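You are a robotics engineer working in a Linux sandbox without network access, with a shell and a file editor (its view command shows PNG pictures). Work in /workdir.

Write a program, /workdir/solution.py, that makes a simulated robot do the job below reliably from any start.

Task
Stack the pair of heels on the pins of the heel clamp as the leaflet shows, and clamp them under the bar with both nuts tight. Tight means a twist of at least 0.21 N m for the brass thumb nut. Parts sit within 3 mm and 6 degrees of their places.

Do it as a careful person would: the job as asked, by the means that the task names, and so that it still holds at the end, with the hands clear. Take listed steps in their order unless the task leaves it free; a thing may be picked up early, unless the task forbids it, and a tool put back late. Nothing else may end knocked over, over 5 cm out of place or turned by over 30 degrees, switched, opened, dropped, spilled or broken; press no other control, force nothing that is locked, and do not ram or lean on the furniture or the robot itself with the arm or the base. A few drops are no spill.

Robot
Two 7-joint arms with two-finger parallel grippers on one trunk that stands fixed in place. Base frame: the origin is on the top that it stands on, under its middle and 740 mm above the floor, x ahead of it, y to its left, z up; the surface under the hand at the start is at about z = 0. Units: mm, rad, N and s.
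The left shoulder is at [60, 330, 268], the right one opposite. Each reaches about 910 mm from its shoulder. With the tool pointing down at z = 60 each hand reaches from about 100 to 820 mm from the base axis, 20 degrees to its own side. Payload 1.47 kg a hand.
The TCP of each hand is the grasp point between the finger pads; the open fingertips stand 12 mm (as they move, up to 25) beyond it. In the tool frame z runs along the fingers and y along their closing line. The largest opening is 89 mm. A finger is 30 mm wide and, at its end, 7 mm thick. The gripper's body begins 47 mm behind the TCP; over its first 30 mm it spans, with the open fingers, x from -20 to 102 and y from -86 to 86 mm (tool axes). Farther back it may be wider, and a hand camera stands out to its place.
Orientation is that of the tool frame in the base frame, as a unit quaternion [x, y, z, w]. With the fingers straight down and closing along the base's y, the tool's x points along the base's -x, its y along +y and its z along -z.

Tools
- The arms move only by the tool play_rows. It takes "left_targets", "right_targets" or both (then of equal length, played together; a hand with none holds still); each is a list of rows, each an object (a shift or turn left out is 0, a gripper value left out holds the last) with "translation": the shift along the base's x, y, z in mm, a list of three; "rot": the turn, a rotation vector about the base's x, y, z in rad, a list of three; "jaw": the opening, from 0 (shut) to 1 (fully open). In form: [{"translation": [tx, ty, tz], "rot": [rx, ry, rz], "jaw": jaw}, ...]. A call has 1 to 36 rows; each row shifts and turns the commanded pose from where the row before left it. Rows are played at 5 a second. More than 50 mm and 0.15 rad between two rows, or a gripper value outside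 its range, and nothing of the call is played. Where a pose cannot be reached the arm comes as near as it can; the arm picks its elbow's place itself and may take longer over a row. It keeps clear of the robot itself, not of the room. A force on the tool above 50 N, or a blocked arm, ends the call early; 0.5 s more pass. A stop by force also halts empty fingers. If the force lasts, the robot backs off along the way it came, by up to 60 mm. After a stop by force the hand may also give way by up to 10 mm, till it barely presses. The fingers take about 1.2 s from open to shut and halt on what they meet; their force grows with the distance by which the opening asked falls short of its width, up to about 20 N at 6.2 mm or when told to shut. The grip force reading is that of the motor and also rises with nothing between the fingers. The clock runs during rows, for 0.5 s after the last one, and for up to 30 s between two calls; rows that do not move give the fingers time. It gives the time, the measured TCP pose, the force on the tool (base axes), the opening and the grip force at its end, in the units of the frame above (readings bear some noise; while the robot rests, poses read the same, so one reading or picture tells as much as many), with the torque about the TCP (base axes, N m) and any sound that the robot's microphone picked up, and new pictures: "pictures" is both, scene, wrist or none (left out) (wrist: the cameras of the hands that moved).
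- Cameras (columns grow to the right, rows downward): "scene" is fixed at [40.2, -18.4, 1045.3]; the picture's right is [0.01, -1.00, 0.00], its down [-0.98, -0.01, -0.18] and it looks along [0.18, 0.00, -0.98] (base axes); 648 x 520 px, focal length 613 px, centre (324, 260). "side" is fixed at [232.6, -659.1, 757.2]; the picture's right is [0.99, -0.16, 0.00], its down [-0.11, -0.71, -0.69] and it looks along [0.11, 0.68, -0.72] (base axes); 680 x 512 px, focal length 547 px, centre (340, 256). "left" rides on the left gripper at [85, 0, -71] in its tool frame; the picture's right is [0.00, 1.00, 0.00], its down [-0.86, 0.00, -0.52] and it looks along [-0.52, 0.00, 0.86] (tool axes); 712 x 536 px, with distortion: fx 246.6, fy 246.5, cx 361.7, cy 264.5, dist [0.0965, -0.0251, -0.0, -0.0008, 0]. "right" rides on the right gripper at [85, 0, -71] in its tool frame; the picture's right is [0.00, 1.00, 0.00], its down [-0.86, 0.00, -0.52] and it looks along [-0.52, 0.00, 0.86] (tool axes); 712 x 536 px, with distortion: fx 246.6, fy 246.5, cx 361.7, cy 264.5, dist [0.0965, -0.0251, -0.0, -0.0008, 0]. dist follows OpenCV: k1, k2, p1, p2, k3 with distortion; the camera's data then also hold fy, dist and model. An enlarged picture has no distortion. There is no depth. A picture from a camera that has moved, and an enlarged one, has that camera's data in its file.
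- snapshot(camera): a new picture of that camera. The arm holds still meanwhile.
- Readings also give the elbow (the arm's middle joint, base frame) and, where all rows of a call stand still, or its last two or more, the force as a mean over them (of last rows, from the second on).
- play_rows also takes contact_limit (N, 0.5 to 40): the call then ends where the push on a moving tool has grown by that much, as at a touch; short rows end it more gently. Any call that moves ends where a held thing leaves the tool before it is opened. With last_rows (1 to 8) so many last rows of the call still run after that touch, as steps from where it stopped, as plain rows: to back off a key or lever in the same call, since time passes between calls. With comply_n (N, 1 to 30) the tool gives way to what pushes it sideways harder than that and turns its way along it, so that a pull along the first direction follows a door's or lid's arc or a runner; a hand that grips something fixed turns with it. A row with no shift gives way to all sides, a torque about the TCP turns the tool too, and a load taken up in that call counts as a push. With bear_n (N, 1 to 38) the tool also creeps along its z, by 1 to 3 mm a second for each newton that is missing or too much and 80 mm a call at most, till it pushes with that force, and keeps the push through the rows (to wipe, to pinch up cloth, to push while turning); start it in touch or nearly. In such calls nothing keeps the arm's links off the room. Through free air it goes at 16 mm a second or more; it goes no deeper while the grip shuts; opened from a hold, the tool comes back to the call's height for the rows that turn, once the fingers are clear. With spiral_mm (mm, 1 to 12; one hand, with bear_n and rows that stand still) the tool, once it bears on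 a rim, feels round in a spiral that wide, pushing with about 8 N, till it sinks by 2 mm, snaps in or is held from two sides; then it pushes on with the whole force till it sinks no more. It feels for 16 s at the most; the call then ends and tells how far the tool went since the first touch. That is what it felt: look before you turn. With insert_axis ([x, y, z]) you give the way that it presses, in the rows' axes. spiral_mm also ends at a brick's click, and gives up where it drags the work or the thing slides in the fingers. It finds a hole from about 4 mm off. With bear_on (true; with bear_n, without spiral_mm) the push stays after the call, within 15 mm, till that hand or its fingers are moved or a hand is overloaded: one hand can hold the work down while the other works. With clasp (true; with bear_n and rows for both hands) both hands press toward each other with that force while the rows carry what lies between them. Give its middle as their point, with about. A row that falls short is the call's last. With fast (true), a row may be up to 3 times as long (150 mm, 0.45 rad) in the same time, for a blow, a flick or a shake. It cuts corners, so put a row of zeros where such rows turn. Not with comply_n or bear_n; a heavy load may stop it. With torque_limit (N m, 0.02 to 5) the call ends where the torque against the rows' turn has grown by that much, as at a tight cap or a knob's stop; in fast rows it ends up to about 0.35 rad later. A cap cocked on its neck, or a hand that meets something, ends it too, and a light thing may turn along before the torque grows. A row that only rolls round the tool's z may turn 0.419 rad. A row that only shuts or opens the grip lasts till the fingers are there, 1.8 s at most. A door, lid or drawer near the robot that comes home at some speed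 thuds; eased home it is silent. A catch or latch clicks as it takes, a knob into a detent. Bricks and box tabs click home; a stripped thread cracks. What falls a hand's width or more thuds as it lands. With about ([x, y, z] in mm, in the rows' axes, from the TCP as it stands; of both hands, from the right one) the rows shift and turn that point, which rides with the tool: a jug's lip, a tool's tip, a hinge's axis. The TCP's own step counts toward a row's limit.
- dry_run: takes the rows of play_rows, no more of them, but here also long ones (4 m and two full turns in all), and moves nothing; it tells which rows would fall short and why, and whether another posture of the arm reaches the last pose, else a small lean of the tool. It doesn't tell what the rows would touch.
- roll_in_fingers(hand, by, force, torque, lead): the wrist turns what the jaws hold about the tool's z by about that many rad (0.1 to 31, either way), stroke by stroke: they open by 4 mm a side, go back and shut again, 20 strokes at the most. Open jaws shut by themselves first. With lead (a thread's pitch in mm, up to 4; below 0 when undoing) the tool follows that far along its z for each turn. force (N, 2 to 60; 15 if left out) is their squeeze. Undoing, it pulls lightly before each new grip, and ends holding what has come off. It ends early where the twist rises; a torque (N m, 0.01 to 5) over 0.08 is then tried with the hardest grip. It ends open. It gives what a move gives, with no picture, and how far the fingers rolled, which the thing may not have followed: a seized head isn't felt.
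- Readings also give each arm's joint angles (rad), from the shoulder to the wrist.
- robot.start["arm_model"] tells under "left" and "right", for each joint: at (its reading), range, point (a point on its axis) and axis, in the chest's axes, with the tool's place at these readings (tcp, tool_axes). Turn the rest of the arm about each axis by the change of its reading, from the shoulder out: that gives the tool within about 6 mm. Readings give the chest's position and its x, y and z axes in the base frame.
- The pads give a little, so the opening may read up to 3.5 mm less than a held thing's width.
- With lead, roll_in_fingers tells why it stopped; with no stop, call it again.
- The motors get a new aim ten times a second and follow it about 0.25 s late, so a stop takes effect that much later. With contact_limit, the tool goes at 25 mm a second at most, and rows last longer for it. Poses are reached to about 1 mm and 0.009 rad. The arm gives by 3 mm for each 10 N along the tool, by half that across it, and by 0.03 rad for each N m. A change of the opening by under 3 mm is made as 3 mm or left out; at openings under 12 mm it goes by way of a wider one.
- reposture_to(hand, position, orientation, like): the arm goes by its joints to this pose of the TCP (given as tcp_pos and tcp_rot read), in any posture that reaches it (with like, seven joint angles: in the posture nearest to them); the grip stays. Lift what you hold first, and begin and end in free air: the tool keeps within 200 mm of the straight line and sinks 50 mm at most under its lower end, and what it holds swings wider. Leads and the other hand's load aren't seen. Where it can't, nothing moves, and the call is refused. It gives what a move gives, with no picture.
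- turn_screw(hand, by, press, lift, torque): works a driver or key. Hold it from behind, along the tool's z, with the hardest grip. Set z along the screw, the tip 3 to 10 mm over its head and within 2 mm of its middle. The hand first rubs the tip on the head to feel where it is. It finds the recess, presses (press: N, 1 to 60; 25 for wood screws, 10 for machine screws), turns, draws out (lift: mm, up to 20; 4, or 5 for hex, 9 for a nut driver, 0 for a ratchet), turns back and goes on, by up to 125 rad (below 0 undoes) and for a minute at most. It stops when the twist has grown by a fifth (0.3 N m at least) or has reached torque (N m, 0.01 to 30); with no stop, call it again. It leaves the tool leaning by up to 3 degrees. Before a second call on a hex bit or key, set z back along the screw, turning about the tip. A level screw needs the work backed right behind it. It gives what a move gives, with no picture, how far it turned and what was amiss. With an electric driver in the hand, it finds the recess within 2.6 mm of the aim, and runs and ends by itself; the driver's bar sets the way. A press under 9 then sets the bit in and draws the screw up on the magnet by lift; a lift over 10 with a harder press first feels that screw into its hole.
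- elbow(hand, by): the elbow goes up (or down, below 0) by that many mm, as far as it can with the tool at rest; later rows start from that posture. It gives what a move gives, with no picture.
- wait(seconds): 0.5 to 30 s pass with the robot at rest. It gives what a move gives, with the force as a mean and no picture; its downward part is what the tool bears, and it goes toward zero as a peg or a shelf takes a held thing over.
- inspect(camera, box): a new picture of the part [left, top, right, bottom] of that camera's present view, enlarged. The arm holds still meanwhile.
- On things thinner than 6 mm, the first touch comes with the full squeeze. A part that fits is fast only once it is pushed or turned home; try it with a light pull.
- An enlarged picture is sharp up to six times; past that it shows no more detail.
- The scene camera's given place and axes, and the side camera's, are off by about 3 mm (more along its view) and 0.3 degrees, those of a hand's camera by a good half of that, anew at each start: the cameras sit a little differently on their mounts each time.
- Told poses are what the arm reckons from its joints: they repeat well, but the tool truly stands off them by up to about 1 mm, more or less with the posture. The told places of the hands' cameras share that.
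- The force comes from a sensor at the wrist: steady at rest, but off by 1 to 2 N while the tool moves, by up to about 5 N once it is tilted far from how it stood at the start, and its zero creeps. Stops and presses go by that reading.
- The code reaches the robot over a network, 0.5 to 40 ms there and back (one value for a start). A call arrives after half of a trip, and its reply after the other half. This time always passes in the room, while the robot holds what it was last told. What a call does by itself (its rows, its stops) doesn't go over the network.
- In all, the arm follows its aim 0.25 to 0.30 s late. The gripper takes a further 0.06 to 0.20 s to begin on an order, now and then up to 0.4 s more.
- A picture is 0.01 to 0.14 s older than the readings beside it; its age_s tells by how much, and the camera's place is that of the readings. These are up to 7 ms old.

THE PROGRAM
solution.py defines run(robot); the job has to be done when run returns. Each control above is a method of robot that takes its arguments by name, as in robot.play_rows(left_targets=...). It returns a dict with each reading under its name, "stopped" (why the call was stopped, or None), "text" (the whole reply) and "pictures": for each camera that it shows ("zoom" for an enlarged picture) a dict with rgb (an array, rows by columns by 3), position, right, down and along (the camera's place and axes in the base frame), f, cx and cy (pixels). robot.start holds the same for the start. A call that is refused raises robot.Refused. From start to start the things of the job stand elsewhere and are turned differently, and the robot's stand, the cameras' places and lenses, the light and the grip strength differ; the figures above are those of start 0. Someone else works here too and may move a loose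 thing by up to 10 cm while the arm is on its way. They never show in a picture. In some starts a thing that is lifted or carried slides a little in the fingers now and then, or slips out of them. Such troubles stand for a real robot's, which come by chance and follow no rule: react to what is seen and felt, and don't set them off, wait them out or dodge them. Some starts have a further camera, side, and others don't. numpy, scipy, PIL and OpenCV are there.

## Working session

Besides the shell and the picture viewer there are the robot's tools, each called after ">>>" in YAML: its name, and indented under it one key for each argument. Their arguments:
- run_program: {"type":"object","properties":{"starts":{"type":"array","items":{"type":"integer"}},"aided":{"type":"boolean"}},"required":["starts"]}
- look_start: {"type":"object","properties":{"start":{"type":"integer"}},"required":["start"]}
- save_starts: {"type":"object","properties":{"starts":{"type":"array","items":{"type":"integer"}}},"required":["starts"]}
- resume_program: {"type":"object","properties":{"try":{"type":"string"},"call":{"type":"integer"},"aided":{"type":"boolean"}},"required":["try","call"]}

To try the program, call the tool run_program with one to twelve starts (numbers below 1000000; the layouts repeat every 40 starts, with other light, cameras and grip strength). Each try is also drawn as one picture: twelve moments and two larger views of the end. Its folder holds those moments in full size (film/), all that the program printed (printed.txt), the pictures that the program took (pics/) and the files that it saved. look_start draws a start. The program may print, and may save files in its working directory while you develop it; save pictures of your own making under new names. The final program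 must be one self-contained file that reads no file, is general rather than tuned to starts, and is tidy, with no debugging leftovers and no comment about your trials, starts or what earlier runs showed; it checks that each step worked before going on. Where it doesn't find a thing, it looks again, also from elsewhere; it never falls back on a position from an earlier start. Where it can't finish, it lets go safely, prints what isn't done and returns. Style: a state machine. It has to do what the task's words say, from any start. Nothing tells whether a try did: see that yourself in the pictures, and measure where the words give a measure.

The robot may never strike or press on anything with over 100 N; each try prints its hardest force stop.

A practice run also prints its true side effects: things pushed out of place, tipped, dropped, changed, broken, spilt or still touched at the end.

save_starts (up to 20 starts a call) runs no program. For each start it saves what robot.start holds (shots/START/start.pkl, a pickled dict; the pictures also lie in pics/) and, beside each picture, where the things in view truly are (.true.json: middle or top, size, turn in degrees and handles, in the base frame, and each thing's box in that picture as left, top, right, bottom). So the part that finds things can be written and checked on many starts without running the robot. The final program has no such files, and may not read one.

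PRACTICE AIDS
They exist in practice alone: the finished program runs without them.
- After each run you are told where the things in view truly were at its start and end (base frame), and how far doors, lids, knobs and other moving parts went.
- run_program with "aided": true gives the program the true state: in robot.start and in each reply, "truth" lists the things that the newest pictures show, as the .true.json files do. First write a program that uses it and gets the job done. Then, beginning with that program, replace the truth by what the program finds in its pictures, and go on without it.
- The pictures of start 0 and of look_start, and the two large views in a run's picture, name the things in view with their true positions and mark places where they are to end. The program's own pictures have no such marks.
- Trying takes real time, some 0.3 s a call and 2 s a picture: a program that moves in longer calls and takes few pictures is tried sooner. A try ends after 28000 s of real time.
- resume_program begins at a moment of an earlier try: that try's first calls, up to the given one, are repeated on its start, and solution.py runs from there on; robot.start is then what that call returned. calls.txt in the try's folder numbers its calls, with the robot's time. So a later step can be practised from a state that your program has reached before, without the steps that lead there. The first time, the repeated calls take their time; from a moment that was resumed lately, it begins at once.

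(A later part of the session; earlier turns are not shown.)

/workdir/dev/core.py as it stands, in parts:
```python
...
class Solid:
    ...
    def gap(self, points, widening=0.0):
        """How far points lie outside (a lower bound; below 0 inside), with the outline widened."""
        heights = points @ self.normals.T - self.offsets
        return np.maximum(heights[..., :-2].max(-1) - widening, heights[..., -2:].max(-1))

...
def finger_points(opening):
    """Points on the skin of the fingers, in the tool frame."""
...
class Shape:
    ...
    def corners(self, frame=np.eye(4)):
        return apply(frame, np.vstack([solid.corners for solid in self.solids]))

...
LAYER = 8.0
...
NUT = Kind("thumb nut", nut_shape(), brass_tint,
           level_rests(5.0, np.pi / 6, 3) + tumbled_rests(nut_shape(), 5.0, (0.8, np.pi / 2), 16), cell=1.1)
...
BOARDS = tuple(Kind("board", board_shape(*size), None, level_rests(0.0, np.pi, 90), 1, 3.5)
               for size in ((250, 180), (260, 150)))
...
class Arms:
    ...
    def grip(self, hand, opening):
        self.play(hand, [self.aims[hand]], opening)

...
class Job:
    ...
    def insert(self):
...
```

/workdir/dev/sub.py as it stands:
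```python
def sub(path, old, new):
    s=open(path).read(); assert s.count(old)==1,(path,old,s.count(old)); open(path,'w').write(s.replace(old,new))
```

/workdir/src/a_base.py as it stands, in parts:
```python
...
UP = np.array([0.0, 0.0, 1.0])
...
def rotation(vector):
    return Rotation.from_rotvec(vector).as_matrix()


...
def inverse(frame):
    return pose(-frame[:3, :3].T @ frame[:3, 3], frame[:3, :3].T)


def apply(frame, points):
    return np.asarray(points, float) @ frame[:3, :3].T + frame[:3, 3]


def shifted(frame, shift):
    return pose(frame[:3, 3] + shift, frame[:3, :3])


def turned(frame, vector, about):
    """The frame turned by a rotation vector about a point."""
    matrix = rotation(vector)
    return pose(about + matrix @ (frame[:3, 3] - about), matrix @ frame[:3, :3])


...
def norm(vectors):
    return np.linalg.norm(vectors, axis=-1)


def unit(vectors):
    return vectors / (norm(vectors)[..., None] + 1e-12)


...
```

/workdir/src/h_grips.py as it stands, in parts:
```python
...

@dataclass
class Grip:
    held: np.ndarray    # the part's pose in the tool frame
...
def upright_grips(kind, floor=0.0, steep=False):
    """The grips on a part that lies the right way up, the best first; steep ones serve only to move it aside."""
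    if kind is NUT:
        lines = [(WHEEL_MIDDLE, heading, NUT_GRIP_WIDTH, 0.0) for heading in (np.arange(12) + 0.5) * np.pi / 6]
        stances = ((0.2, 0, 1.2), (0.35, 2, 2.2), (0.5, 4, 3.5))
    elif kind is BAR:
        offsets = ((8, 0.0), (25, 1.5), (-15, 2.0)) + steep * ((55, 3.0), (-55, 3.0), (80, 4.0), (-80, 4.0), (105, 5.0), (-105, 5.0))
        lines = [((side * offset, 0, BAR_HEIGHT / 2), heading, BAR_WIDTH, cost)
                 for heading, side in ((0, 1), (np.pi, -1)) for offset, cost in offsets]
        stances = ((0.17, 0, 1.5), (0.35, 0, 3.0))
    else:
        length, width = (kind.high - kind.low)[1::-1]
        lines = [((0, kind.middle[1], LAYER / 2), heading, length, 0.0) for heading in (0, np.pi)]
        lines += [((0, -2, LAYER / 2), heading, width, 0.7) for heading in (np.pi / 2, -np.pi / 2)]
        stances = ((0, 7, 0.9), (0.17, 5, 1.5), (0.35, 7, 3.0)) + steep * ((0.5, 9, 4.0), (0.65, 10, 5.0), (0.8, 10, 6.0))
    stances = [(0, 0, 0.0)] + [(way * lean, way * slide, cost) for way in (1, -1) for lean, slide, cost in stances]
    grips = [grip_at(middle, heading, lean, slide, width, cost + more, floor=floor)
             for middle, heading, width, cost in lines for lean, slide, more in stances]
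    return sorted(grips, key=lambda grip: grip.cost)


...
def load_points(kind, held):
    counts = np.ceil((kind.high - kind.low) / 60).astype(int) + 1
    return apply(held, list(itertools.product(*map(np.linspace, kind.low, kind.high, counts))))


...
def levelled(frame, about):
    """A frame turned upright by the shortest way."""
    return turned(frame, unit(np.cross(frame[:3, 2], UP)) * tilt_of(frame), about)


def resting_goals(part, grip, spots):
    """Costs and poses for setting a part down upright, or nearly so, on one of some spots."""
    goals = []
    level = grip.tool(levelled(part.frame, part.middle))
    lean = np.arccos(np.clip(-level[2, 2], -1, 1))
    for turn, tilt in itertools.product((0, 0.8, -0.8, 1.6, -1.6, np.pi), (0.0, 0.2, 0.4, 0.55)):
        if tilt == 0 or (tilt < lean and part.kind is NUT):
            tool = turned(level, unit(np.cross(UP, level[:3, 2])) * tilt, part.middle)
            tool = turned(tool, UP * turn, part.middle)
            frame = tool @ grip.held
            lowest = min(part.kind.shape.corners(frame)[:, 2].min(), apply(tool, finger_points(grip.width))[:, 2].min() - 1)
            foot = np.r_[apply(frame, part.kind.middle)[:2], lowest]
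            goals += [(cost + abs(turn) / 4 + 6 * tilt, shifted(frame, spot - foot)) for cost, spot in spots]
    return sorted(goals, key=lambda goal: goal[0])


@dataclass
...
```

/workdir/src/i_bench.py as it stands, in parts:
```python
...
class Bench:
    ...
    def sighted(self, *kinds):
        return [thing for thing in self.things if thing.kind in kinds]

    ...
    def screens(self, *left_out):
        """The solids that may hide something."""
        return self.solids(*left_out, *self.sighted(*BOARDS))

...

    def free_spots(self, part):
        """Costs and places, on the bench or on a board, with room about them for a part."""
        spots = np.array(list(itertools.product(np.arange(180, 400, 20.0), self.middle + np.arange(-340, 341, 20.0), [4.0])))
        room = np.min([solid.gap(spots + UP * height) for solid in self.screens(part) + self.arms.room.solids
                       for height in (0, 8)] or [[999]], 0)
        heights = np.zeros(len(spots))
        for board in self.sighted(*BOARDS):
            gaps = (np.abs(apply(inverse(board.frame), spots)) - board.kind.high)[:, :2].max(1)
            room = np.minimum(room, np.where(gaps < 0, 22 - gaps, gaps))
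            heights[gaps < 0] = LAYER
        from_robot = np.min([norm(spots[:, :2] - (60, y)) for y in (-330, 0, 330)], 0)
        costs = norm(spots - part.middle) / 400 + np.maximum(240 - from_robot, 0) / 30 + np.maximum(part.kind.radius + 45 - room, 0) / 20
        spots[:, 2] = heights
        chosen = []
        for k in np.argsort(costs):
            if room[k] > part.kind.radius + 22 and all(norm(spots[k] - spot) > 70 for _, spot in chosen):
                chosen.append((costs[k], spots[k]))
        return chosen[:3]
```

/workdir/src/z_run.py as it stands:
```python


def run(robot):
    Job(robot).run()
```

```bash
cd /workdir && python3 - <<'EOF'
import sys;sys.path.insert(0,'dev')
from sub import sub
g='src/h_grips.py'
sub(g,"(0.35, 7, 3.0)) + steep * ((0.5, 9, 4.0), (0.65, 10, 5.0)","(0.35, 7, 3.0), (0.5, 9, 4.5)) + steep * ((0.65, 10, 5.0)")
s=open(g).read()
a=s.index('def resting_goals');b=s.index('@dataclass\nclass Placing')
s=s[:a]+'''def resting_goals(part, grip, spots):
    """Costs and poses for setting a part down upright, or nearly so, on one of some spots (cost, place, turn)."""
    goals = []
    level = grip.tool(levelled(part.frame, part.middle))
    lean = np.arccos(np.clip(-level[2, 2], -1, 1))
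    for (cost, spot, turn), tilt in itertools.product(spots, (0.0, 0.2, 0.4, 0.55)):
        if tilt == 0 or (tilt < lean and part.kind is NUT):
            tool = turned(level, unit(np.cross(UP, level[:3, 2])) * tilt, part.middle)
            tool = turned(tool, UP * turn, part.middle)
            frame = tool @ grip.held
            lowest = min(part.kind.shape.corners(frame)[:, 2].min(), apply(tool, finger_points(grip.width))[:, 2].min() - 1)
            goals.append((cost + 6 * tilt, shifted(frame, spot - np.r_[apply(frame, part.kind.middle)[:2], lowest])))
    return sorted(goals, key=lambda goal: goal[0])


'''+s[b:]
open(g,'w').write(s)
b='src/i_bench.py';s=open(b).read();a=s.index('    def free_spots')
s=s[:a]+'''    def free_spots(self, part):
        """Costs, places and turns at which a part has room about it, on the bench or on a board."""
        spots = np.array(list(itertools.product(np.arange(180, 400, 20.0), self.middle + np.arange(-380, 381, 20.0), [4.0])))
        from_robot = np.min([norm(spots[:, :2] - (60, y)) for y in (-330, 0, 330)], 0)
        outline = (load_points(part.kind, levelled(part.frame, part.middle)) - part.middle) * (1, 1, 0)
        solids, chosen = self.screens(part) + self.arms.room.solids, []
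        for turn in (0, 0.8, -0.8, 1.6, -1.6, np.pi):
            points = spots[:, None] + outline @ rotation(UP * turn).T
            room = np.min([solid.gap(points + UP * height).min(1) for solid in solids for height in (0, 8)], 0)
            places = spots * (1, 1, 0)
            for board in self.sighted(*BOARDS):
                gaps = (np.abs(apply(inverse(board.frame), points)) - board.kind.high)[..., :2].max(2)
                on_board = gaps.max(1) < 0
                room = np.minimum(room, np.where(on_board, 99, gaps.min(1)))
                places[on_board, 2] = LAYER
            costs = (norm(spots - part.middle) / 400 + abs(turn) / 4 + np.maximum(240 - from_robot, 0) / 30
                     + np.maximum(40 - room, 0) / 20 + 99 * (room < 18))
            for _ in range(3):
                best = costs.argmin()
                chosen += [(costs[best], places[best], turn)] * (costs[best] < 99)
                costs = costs + 99 * (norm(spots - spots[best]) < 70)
        return chosen
'''
s=s.replace("chosen += [(costs[best], places[best], turn)] * (costs[best] < 99)","if costs[best] < 99:\n                    chosen.append((costs[best], places[best], turn))")
open(b,'w').write(s)
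EOF
./build.sh dev/rec.py src/z_run.py; (python3 dev/t8.py 0 4 7 16 > /tmp/a0.txt 2>&1 & python3 dev/t8.py 1 1 2 11 19 17 > /tmp/a1.txt 2>&1; wait); sort -n /tmp/a0.txt /tmp/a1.txt | cut -c1-420
```

```text
1 r4.5/6.3 l0.0/0.2 l0.0/1.4 l0.0/0.5 l0.0/0.3 l0.0/0.5 r0.0/2.0 r0.7/2.2 r1.5/2.1 r0.0/0.4 r0.0/1.1 (18s)
2 l0.0/1.2 l0.7/2.2ASIDE[ 165. -227.]>[299.  65.   0. -23.   0.] r0.0/0.4 l0.0/1.0 r0.0/0.5 l0.0/0.3 r0.0/0.5 r0.0/0.6 r0.0/1.5 r0.0/0.5 r1.2/1.4 r0.0/2.7 (27s)
4 l0.0/1.9 r0.0/0.7ASIDE[377.  36.]>[ 362. -207.    0.  153.    0.] r4.5/8.3 l0.0/1.1 l0.7/2.0 l0.0/0.9 l0.7/1.9 r0.0/2.5 r0.7/2.5 r0.0/2.6 r0.0/1.3 r0.0/1.3 (46s)
7 r0.0/0.7 l0.0/0.7 l0.0/1.4 l0.0/0.7 l0.0/0.7 r0.7/1.6 l0.0/0.6 l0.0/0.4 r4.0/5.5ASIDE[ 373. -325.]>[ 300. -370.    0.    2.    0.] r0.0/0.4 l0.0/0.4 r0.0/0.2 (8s)
11 r0.0/0.4 l0.0/0.3 l0.0/1.0 l0.0/0.4 l0.0/0.6 l0.0/0.3 r0.9/1.9 r5.7/7.6ASIDE[ 156. -396.]>[ 300. -319.    0.   48.    0.] l0.0/0.6 r0.0/0.6 r1.2/2.6 r0.0/1.4 (19s)
16 l0.0/0.1 r6.7/10.0ASIDE[108. -23.]>[317.  72.   8. -97.   0.] l0.0/0.2 l0.0/0.5 l0.0/0.3 l0.0/0.3 r2.2/3.2 r0.0/3.3 r0.0/1.9 r0.0/1.4 r0.0/0.4 r0.0/2.1 (30s)
17 l0.0/0.3 r2.2/2.9ASIDE[161. 217.]>[322.  79.   0.  38.   0.] l0.0/0.2 l0.0/0.6 l0.0/0.2 l0.0/0.2 r0.7/1.5 l0.0/0.3 l0.0/0.2 r0.0/0.4 l0.0/0.1 r0.0/0.8 (15s)
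19 r0.0/0.3 l0.0/0.4 l0.0/1.5 l0.0/0.4 l0.0/0.3 l0.0/0.3 r5.2/6.7 r0.0/1.1 r0.0/0.4 r0.0/0.6 NONE(thumb nut[ 401. -384.   14.]) (7s)
```

>>> run_program:
  starts: [24,26,4,7,9,11,16,22]

```text
start 24: the program ran to its end; ended at 453 s after 385 calls; force stops 0; side effects: none; picture: runs/012_start24/film.png
truly, at the start (base frame, mm): heel clamp middle [296.0, 58.0, 32.0], turned 173.0 degrees; wide heel lift middle [171.0, 188.0, 12.0], turned 35.0 degrees; wide heel lift middle [376.0, 328.0, 12.0], turned 52.0 degrees; medium heel lift middle [364.0, 220.0, 12.0], turned -92.0 degrees; medium heel lift middle [261.0, 295.0, 12.0], turned 97.0 degrees; narrow heel lift middle [292.0, 200.0, 12.0], turned -98.0 degrees; narrow heel lift middle [170.0, 303.0, 12.0], turned -9.0 degrees; rubber heel tip middle [147.0, -99.0, 4.0], turned -143.0 degrees; rubber heel tip middle [262.0, -207.0, 12.0], turned -162.0 degrees; clamp bar middle [382.0, -300.0, 13.0], turned 15.0 degrees; brass thumb nut middle [188.0, -255.0, 17.0], turned -111.0 degrees; brass thumb nut middle [401.0, -191.0, 17.0], turned -90.0 degrees; heel leaflet middle [543.0, 10.0, 133.0], turned -90.0 degrees; clamp parts board middle [293.0, -228.0, 4.0], turned -90.0 degrees; lift board middle [274.0, 261.0, 4.0], turned -87.0 degrees
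truly, at the end (base frame, mm): heel clamp middle [296.0, 58.0, 32.0], turned 173.0 degrees; wide heel lift middle [339.0, 50.0, 18.0], turned 174.0 degrees; wide heel lift middle [252.0, 60.0, 18.0], turned 173.0 degrees; medium heel lift middle [339.0, 50.0, 26.0], turned 173.0 degrees; medium heel lift middle [252.0, 62.0, 26.0], turned 174.0 degrees; narrow heel lift middle [339.0, 52.0, 34.0], turned 173.0 degrees; narrow heel lift middle [252.0, 63.0, 34.0], turned 173.0 degrees; rubber heel tip middle [339.0, 53.0, 42.0], turned 173.0 degrees; rubber heel tip middle [252.0, 64.0, 42.0], turned 174.0 degrees; clamp bar middle [295.0, 59.0, 51.0], turned 173.0 degrees; brass thumb nut middle [188.0, -255.0, 17.0], turned -111.0 degrees; brass thumb nut middle [401.0, -191.0, 17.0], turned -90.0 degrees; lift board middle [274.0, 261.0, 4.0], turned -87.0 degrees; heel leaflet middle [543.0, 10.0, 133.0], turned -90.0 degrees; clamp parts board middle [293.0, -228.0, 4.0], turned -90.0 degrees
Setback: the right hand does not reach the narrow lift.

start 26: the program ran to its end; ended at 493 s after 462 calls; force stops 0; side effects: none; picture: runs/012_start26/film.png
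truly, at the start (base frame, mm): heel clamp middle [246.0, 23.0, 32.0], turned 13.0 degrees; wide heel lift middle [190.0, 167.0, 12.0], turned 147.0 degrees; wide heel lift middle [391.0, 280.0, 12.0], turned -179.0 degrees; medium heel lift middle [372.0, 194.0, 12.0], turned -100.0 degrees; medium heel lift middle [292.0, 293.0, 12.0], turned -103.0 degrees; narrow heel lift middle [284.0, 215.0, 12.0], turned 139.0 degrees; narrow heel lift middle [179.0, 275.0, 12.0], turned -80.0 degrees; rubber heel tip middle [179.0, -117.0, 4.0], turned 83.0 degrees; rubber heel tip middle [261.0, -208.0, 12.0], turned 178.0 degrees; clamp bar middle [299.0, -296.0, 13.0], turned 5.0 degrees; brass thumb nut middle [340.0, -211.0, 17.0], turned -85.0 degrees; brass thumb nut middle [407.0, -178.0, 17.0], turned 92.0 degrees; heel leaflet middle [543.0, 10.0, 133.0], turned -90.0 degrees; lift board middle [288.0, 248.0, 4.0], turned -95.0 degrees; clamp parts board middle [295.0, -251.0, 4.0], turned -85.0 degrees
truly, at the end (base frame, mm): heel clamp middle [246.0, 23.0, 32.0], turned 13.0 degrees; wide heel lift middle [203.0, 17.0, 18.0], turned 13.0 degrees; wide heel lift middle [289.0, 37.0, 18.0], turned 13.0 degrees; medium heel lift middle [203.0, 15.0, 26.0], turned 13.0 degrees; medium heel lift middle [289.0, 36.0, 26.0], turned 14.0 degrees; narrow heel lift middle [203.0, 14.0, 34.0], turned 13.0 degrees; narrow heel lift middle [289.0, 34.0, 34.0], turned 13.0 degrees; rubber heel tip middle [203.0, 13.0, 42.0], turned 13.0 degrees; rubber heel tip middle [289.0, 33.0, 42.0], turned 13.0 degrees; clamp bar middle [247.0, 23.0, 51.0], turned 13.0 degrees; brass thumb nut middle [340.0, -211.0, 17.0], turned -85.0 degrees; brass thumb nut middle [407.0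, -178.0, 17.0], turned 92.0 degrees; lift board middle [288.0, 248.0, 4.0], turned -95.0 degrees; heel leaflet middle [543.0, 10.0, 133.0], turned -90.0 degrees; clamp parts board middle [295.0, -251.0, 4.0], turned -85.0 degrees
Setback: the rubber tip did not go down to its seat.
Setback: the rubber tip did not go down to its seat.
Setback: the rubber tip did not go down to its seat.
Setback: the rubber tip did not go down to its seat.
Setback: the rubber tip did not go down to its seat.
Setback: the rubber tip did not go down to its seat.
Setback: the rubber tip did not go down to its seat.
Setback: the rubber tip did not go down to its seat.
Setback: the rubber tip did not go down to its seat.
Setback: the rubber tip did not go down to its seat.
Setback: the rubber tip did not go down to its seat.
Setback: the rubber tip did not go down to its seat.

start 4: the program ran to its end; ended at 115 s after 79 calls; force stops 0; side effects: hl wide0 is still touched; picture: runs/012_start4/film.png
truly, at the start (base frame, mm): heel clamp middle [197.0, -286.0, 32.0], turned 100.0 degrees; wide heel lift middle [206.0, -86.0, 12.0], turned -83.0 degrees; wide heel lift middle [377.0, 36.0, 12.0], turned 153.0 degrees; medium heel lift middle [405.0, -63.0, 12.0], turned -3.0 degrees; medium heel lift middle [293.0, 6.0, 12.0], turned -98.0 degrees; narrow heel lift middle [308.0, -89.0, 12.0], turned -16.0 degrees; narrow heel lift middle [172.0, 11.0, 12.0], turned 90.0 degrees; rubber heel tip middle [106.0, -495.0, 4.0], turned 127.0 degrees; rubber heel tip middle [284.0, -479.0, 12.0], turned -160.0 degrees; clamp bar middle [321.0, -587.0, 13.0], turned -177.0 degrees; brass thumb nut middle [347.0, -515.0, 17.0], turned -94.0 degrees; brass thumb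 nut middle [401.0, -493.0, 17.0], turned -90.0 degrees; lift board middle [293.0, -40.0, 4.0], turned -90.0 degrees; heel leaflet middle [543.0, -290.0, 133.0], turned -90.0 degrees; clamp parts board middle [293.0, -530.0, 4.0], turned -90.0 degrees
truly, at the end (base frame, mm): heel clamp middle [197.0, -286.0, 32.0], turned 100.0 degrees; wide heel lift middle [457.0, 11.0, 180.0], turned 18.0 degrees; wide heel lift middle [186.0, -243.0, 18.0], turned 100.0 degrees; medium heel lift middle [405.0, -63.0, 12.0], turned -3.0 degrees; medium heel lift middle [293.0, 6.0, 12.0], turned -98.0 degrees; narrow heel lift middle [308.0, -89.0, 12.0], turned -16.0 degrees; narrow heel lift middle [172.0, 11.0, 12.0], turned 89.0 degrees; rubber heel tip middle [106.0, -495.0, 4.0], turned 127.0 degrees; rubber heel tip middle [284.0, -479.0, 12.0], turned -160.0 degrees; clamp bar middle [321.0, -587.0, 13.0], turned -177.0 degrees; brass thumb nut middle [347.0, -515.0, 17.0], turned -94.0 degrees; brass thumb nut middle [401.0, -493.0, 17.0], turned -90.0 degrees; lift board middle [293.0, -40.0, 4.0], turned -90.0 degrees; heel leaflet middle [543.0, -290.0, 133.0], turned -90.0 degrees
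Setback: reposture_to was refused: it found no way there; nothing moved.
Setback: reposture_to was refused: it found no way there; nothing moved.
Setback: reposture_to was refused: it found no way there; nothing moved.
Setback: reposture_to was refused: it found no way there; nothing moved.
Setback: reposture_to was refused: it found no way there; nothing moved.
Setback: reposture_to was refused: it found no way there; nothing moved.
Setback: reposture_to was refused: it found no way there; nothing moved.
Setback: reposture_to was refused: it found no way there; nothing moved.
Setback: reposture_to was refused: it found no way there; nothing moved.
Setback: reposture_to was refused: it found no way there; nothing moved.
Setback: reposture_to was refused: it found no way there; nothing moved.

start 7: the program ran to its end; ended at 490 s after 399 calls; force stops 0; side effects: hl bar is still touched; picture: runs/012_start7/film.png
truly, at the start (base frame, mm): heel clamp middle [251.0, -1.0, 32.0], turned 62.0 degrees; wide heel lift middle [207.0, 214.0, 12.0], turned -88.0 degrees; wide heel lift middle [390.0, 290.0, 12.0], turned -92.0 degrees; medium heel lift middle [392.0, 216.0, 12.0], turned 94.0 degrees; medium heel lift middle [301.0, 298.0, 12.0], turned -103.0 degrees; narrow heel lift middle [289.0, 220.0, 12.0], turned -96.0 degrees; narrow heel lift middle [212.0, 306.0, 12.0], turned -88.0 degrees; rubber heel tip middle [147.0, -182.0, 9.0], turned -148.0 degrees; rubber heel tip middle [197.0, -281.0, 12.0], turned 165.0 degrees; clamp bar middle [373.0, -325.0, 5.0], turned 2.0 degrees; brass thumb nut middle [412.0, -186.0, 17.0], turned -87.0 degrees; brass thumb nut middle [380.0, -258.0, 17.0], turned -30.0 degrees; lift board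 middle [297.0, 252.0, 4.0], turned -95.0 degrees; heel leaflet middle [543.0, 10.0, 133.0], turned -90.0 degrees; clamp parts board middle [293.0, -230.0, 4.0], turned -90.0 degrees
truly, at the end (base frame, mm): heel clamp middle [251.0, -1.0, 32.0], turned 62.0 degrees; wide heel lift middle [269.0, 40.0, 18.0], turned 63.0 degrees; wide heel lift middle [227.0, -38.0, 18.0], turned 62.0 degrees; medium heel lift middle [270.0, 39.0, 26.0], turned 62.0 degrees; medium heel lift middle [229.0, -39.0, 26.0], turned 62.0 degrees; narrow heel lift middle [271.0, 38.0, 34.0], turned 62.0 degrees; narrow heel lift middle [230.0, -39.0, 34.0], turned 62.0 degrees; rubber heel tip middle [272.0, 38.0, 42.0], turned 62.0 degrees; rubber heel tip middle [230.0, -41.0, 42.0], turned 61.0 degrees; clamp bar middle [348.0, 177.0, 278.0], turned -69.0 degrees; brass thumb nut middle [412.0, -186.0, 17.0], turned -87.0 degrees; brass thumb nut middle [380.0, -258.0, 17.0], turned -30.0 degrees; lift board middle [297.0, 252.0, 4.0], turned -95.0 degrees; heel leaflet middle [543.0, 10.0, 133.0], turned -90.0 degrees
Setback: the rubber tip did not go down to its seat.
Setback: the rubber tip cannot be made out in the fingers.
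Setback: the rubber tip did not go down to its seat.
Setback: the rubber tip did not go down to its seat.
Setback: the clamp is not where it was.
Impasse: a clamp cannot be found.

start 9: the program ran to its end; ended at 417 s after 385 calls; force stops 0; side effects: hl top0 is still touched; picture: runs/012_start9/film.png
truly, at the start (base frame, mm): heel clamp middle [294.0, -311.0, 32.0], turned -2.0 degrees; wide heel lift middle [237.0, -191.0, 4.0], turned -123.0 degrees; wide heel lift middle [426.0, 33.0, 10.0], turned -64.0 degrees; medium heel lift middle [384.0, -89.0, 12.0], turned -94.0 degrees; medium heel lift middle [271.0, 33.0, 12.0], turned -138.0 degrees; narrow heel lift middle [295.0, -90.0, 12.0], turned -86.0 degrees; narrow heel lift middle [166.0, -7.0, 11.0], turned 69.0 degrees; rubber heel tip middle [154.0, -419.0, 4.0], turned -60.0 degrees; rubber heel tip middle [265.0, -514.0, 12.0], turned 19.0 degrees; clamp bar middle [167.0, -598.0, 13.0], turned -10.0 degrees; brass thumb nut middle [444.0, -592.0, 14.0], turned 99.0 degrees; brass thumb nut middle [410.0, -541.0, 17.0], turned 172.0 degrees; clamp parts board middle [293.0, -530.0, 4.0], turned -90.0 degrees; lift board middle [295.0, -44.0, 4.0], turned -89.0 degrees; heel leaflet middle [545.0, -297.0, 133.0], turned -90.0 degrees
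truly, at the end (base frame, mm): heel clamp middle [294.0, -311.0, 32.0], turned -2.0 degrees; wide heel lift middle [251.0, -305.0, 18.0], turned -2.0 degrees; wide heel lift middle [338.0, -309.0, 18.0], turned -3.0 degrees; medium heel lift middle [339.0, -310.0, 26.0], turned -2.0 degrees; medium heel lift middle [251.0, -307.0, 26.0], turned -3.0 degrees; narrow heel lift middle [250.0, -308.0, 34.0], turned -2.0 degrees; narrow heel lift middle [339.0, -311.0, 34.0], turned -2.0 degrees; rubber heel tip middle [253.0, -308.0, 47.0], turned -2.0 degrees; rubber heel tip middle [338.0, -313.0, 42.0], turned -3.0 degrees; clamp bar middle [167.0, -598.0, 13.0], turned -10.0 degrees; brass thumb nut middle [444.0, -592.0, 14.0], turned 99.0 degrees; brass thumb nut middle [410.0, -541.0, 17.0], turned 172.0 degrees; clamp parts board middle [293.0, -530.0, 4.0], turned -90.0 degrees; lift board middle [295.0, -44.0, 4.0], turned -89.0 degrees; heel leaflet middle [545.0, -297.0, 133.0], turned -90.0 degrees
Setback: the rubber tip did not go down to its seat.
Setback: the rubber tip did not go down to its seat.
Setback: the right hand did not get where it should (out of reach).
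Setback: the rubber tip did not go down to its seat.
Setback: the rubber tip did not go down to its seat.
Setback: the rubber tip did not go down to its seat.
Setback: the rubber tip did not go down to its seat.
Setback: the rubber tip did not go down to its seat.
Setback: the rubber tip did not go down to its seat.
Setback: the rubber tip did not go down to its seat.
Setback: the rubber tip did not go down to its seat.
Setback: the rubber tip did not go down to its seat.
Setback: the rubber tip did not go down to its seat.

start 11: the program ran to its end; ended at 836 s after 420 calls; force stops 0; side effects: none; picture: runs/012_start11/film.png
truly, at the start (base frame, mm): heel clamp middle [246.0, -173.0, 32.0], turned -6.0 degrees; wide heel lift middle [165.0, -57.0, 12.0], turned 99.0 degrees; wide heel lift middle [376.0, 63.0, 12.0], turned -78.0 degrees; medium heel lift middle [381.0, -36.0, 12.0], turned -95.0 degrees; medium heel lift middle [293.0, 56.0, 12.0], turned -98.0 degrees; narrow heel lift middle [302.0, -54.0, 12.0], turned 161.0 degrees; narrow heel lift middle [178.0, 67.0, 12.0], turned -89.0 degrees; rubber heel tip middle [156.0, -396.0, 9.0], turned 48.0 degrees; rubber heel tip middle [255.0, -434.0, 12.0], turned -100.0 degrees; clamp bar middle [205.0, -555.0, 13.0], turned -163.0 degrees; brass thumb nut middle [379.0, -398.0, 9.0], turned 26.0 degrees; brass thumb nut middle [387.0, -488.0, 17.0], turned -179.0 degrees; lift board middle [293.0, 10.0, 4.0], turned -90.0 degrees; heel leaflet middle [543.0, -279.0, 133.0], turned -89.0 degrees; clamp parts board middle [287.0, -483.0, 4.0], turned -89.0 degrees; yellow cloth middle [356.0, -729.0, 16.0], its own corners [[312.0, -733.0, 19.0], [338.0, -844.0, 1.0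], [311.0, -681.0, 11.0], [391.0, -658.0, 5.0]], 23% lying open
truly, at the end (base frame, mm): heel clamp middle [246.0, -173.0, 32.0], turned -6.0 degrees; wide heel lift middle [290.0, -174.0, 18.0], turned -6.0 degrees; wide heel lift middle [376.0, 63.0, 12.0], turned -78.0 degrees; medium heel lift middle [381.0, -36.0, 12.0], turned -95.0 degrees; medium heel lift middle [293.0, 56.0, 12.0], turned -98.0 degrees; narrow heel lift middle [302.0, -54.0, 12.0], turned 161.0 degrees; narrow heel lift middle [178.0, 67.0, 12.0], turned -89.0 degrees; rubber heel tip middle [156.0, -396.0, 9.0], turned 48.0 degrees; rubber heel tip middle [255.0, -434.0, 12.0], turned -100.0 degrees; clamp bar middle [205.0, -555.0, 13.0], turned -163.0 degrees; brass thumb nut middle [379.0, -398.0, 9.0], turned 26.0 degrees; brass thumb nut middle [387.0, -488.0, 17.0], turned -179.0 degrees; lift board middle [293.0, 10.0, 4.0], turned -90.0 degrees; heel leaflet middle [543.0, -279.0, 133.0], turned -89.0 degrees; clamp parts board middle [287.0, -483.0, 4.0], turned -89.0 degrees
Setback: the wide lift is not where it was let go.
Setback: the wide lift is not where it was.
Setback: the wide lift is not where it was.
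Setback: the wide lift is not where it was.
Setback: the wide lift is not where it was.
Setback: the wide lift is not where it was.
Setback: the wide lift is not where it was.
Setback: the wide lift is not where it was.
Setback: the wide lift is not where it was.
Setback: the wide lift is not where it was.
Setback: the wide lift is not where it was.

start 16: the program ran to its end; ended at 158 s after 88 calls; force stops 0; side effects: none; picture: runs/012_start16/film.png
truly, at the start (base frame, mm): heel clamp middle [221.0, -215.0, 32.0], turned 178.0 degrees; wide heel lift middle [108.0, -23.0, 10.0], turned -97.0 degrees; wide heel lift middle [343.0, 63.0, 12.0], turned -158.0 degrees; medium heel lift middle [323.0, -22.0, 12.0], turned 22.0 degrees; medium heel lift middle [232.0, 69.0, 12.0], turned -91.0 degrees; narrow heel lift middle [242.0, -22.0, 12.0], turned -80.0 degrees; narrow heel lift middle [120.0, 74.0, 12.0], turned 145.0 degrees; rubber heel tip middle [48.0, -447.0, 4.0], turned 41.0 degrees; rubber heel tip middle [186.0, -414.0, 12.0], turned 12.0 degrees; clamp bar middle [307.0, -537.0, 13.0], turned -168.0 degrees; brass thumb nut middle [277.0, -438.0, 17.0], turned 133.0 degrees; brass thumb nut middle [347.0, -433.0, 17.0], turned -95.0 degrees; heel leaflet middle [494.0, -248.0, 133.0], turned -91.0 degrees; lift board middle [238.0, 24.0, 4.0], turned -83.0 degrees; yellow cloth middle [306.0, -729.0, 16.0], its own corners [[262.0, -733.0, 19.0], [288.0, -844.0, 1.0], [261.0, -681.0, 11.0], [341.0, -658.0, 5.0]], 23% lying open; clamp parts board middle [236.0, -461.0, 4.0], turned -95.0 degrees
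truly, at the end (base frame, mm): heel clamp middle [221.0, -215.0, 32.0], turned 178.0 degrees; wide heel lift middle [108.0, -23.0, 10.0], turned -97.0 degrees; wide heel lift middle [176.0, -218.0, 18.0], turned 178.0 degrees; medium heel lift middle [323.0, -22.0, 12.0], turned 22.0 degrees; medium heel lift middle [232.0, 69.0, 12.0], turned -91.0 degrees; narrow heel lift middle [242.0, -22.0, 12.0], turned -80.0 degrees; narrow heel lift middle [120.0, 74.0, 12.0], turned 145.0 degrees; rubber heel tip middle [48.0, -447.0, 4.0], turned 41.0 degrees; rubber heel tip middle [186.0, -414.0, 12.0], turned 12.0 degrees; clamp bar middle [307.0, -537.0, 13.0], turned -168.0 degrees; brass thumb nut middle [277.0, -438.0, 17.0], turned 133.0 degrees; brass thumb nut middle [347.0, -433.0, 17.0], turned -95.0 degrees; heel leaflet middle [494.0, -248.0, 133.0], turned -91.0 degrees
Setback: the wide lift is not where it was let go.
Impasse: no hand can take up a wide lift.

start 22: the program ran to its end; ended at 409 s after 354 calls; force stops 0; side effects: hl bar is still touched; picture: runs/012_start22/film.png
truly, at the start (base frame, mm): heel clamp middle [201.0, 3.0, 32.0], turned 55.0 degrees; wide heel lift middle [193.0, 192.0, 12.0], turned -6.0 degrees; wide heel lift middle [377.0, 314.0, 12.0], turned -85.0 degrees; medium heel lift middle [374.0, 211.0, 12.0], turned 124.0 degrees; medium heel lift middle [288.0, 311.0, 12.0], turned -96.0 degrees; narrow heel lift middle [289.0, 220.0, 12.0], turned -85.0 degrees; narrow heel lift middle [198.0, 310.0, 12.0], turned -81.0 degrees; rubber heel tip middle [185.0, -217.0, 12.0], turned 151.0 degrees; rubber heel tip middle [271.0, -193.0, 12.0], turned -95.0 degrees; clamp bar middle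 [293.0, -275.0, 13.0], turned 0.0 degrees; brass thumb nut middle [390.0, -161.0, 17.0], turned 117.0 degrees; brass thumb nut middle [432.0, -229.0, 12.0], turned 155.0 degrees; heel leaflet middle [545.0, 24.0, 133.0], turned -90.0 degrees; lift board middle [289.0, 266.0, 4.0], turned -88.0 degrees; clamp parts board middle [293.0, -230.0, 4.0], turned -90.0 degrees
truly, at the end (base frame, mm): heel clamp middle [201.0, 3.0, 32.0], turned 55.0 degrees; wide heel lift middle [173.0, -30.0, 18.0], turned 55.0 degrees; wide heel lift middle [223.0, 41.0, 18.0], turned 55.0 degrees; medium heel lift middle [174.0, -32.0, 26.0], turned 55.0 degrees; medium heel lift middle [225.0, 41.0, 26.0], turned 55.0 degrees; narrow heel lift middle [175.0, -33.0, 34.0], turned 55.0 degrees; narrow heel lift middle [225.0, 40.0, 34.0], turned 55.0 degrees; rubber heel tip middle [176.0, -33.0, 42.0], turned 54.0 degrees; rubber heel tip middle [226.0, 40.0, 42.0], turned 55.0 degrees; clamp bar middle [297.0, 308.0, 278.0], turned 69.0 degrees; brass thumb nut middle [390.0, -161.0, 17.0], turned 117.0 degrees; brass thumb nut middle [432.0, -229.0, 12.0], turned 155.0 degrees; lift board middle [289.0, 266.0, 4.0], turned -88.0 degrees; heel leaflet middle [545.0, 24.0, 133.0], turned -90.0 degrees
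Setback: the rubber tip did not go down to its seat.
Setback: the rubber tip did not go down to its seat.
Setback: the rubber tip did not go down to its seat.
Setback: the rubber tip did not go down to its seat.
Setback: the clamp is not where it was.
Impasse: a clamp cannot be found.
```

```bash
cd /workdir && ls && wc -l src/* dev/*.py
```

```text
build.sh
dev
pics
runs
shots
solution.py
src
start0
view
    90 src/a_base.py
    82 src/b_solid.py
   296 src/c_arm.py
   238 src/d_vision.py
   157 src/e_things.py
   162 src/f_arms.py
    57 src/g_find.py
   193 src/h_grips.py
   196 src/i_bench.py
   283 src/j_job.py
     4 src/z_run.py
    76 dev/bund.py
    24 dev/col.py
  1754 dev/core.py
    21 dev/d2.py
    63 dev/dims.py
     1 dev/fake.py
    13 dev/fing.py
    31 dev/fing2.py
    37 dev/hull.py
    15 dev/kin0.py
    53 dev/kin1.py
    45 dev/lib0.py
     7 dev/mont.py
    12 dev/montage.py
    17 dev/p1.py
    10 dev/p2.py
    19 dev/plan.py
    82 dev/rec.py
     7 dev/resume.py
     9 dev/sf.py
    30 dev/shape1.py
     2 dev/sub.py
     6 dev/sv.py
    13 dev/t1.py
    26 dev/t10.py
    15 dev/t11.py
    14 dev/t2.py
     5 dev/t3.py
    16 dev/t4.py
    16 dev/t5.py
     6 dev/t6.py
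     7 dev/t7.py
    32 dev/t8.py
    27 dev/t9.py
    21 dev/truth.py
    10 dev/tw.py
    18 dev/v1.py
    12 dev/v2.py
    19 dev/v3.py
    19 dev/v4.py
    17 dev/vis.py
  4385 total
```

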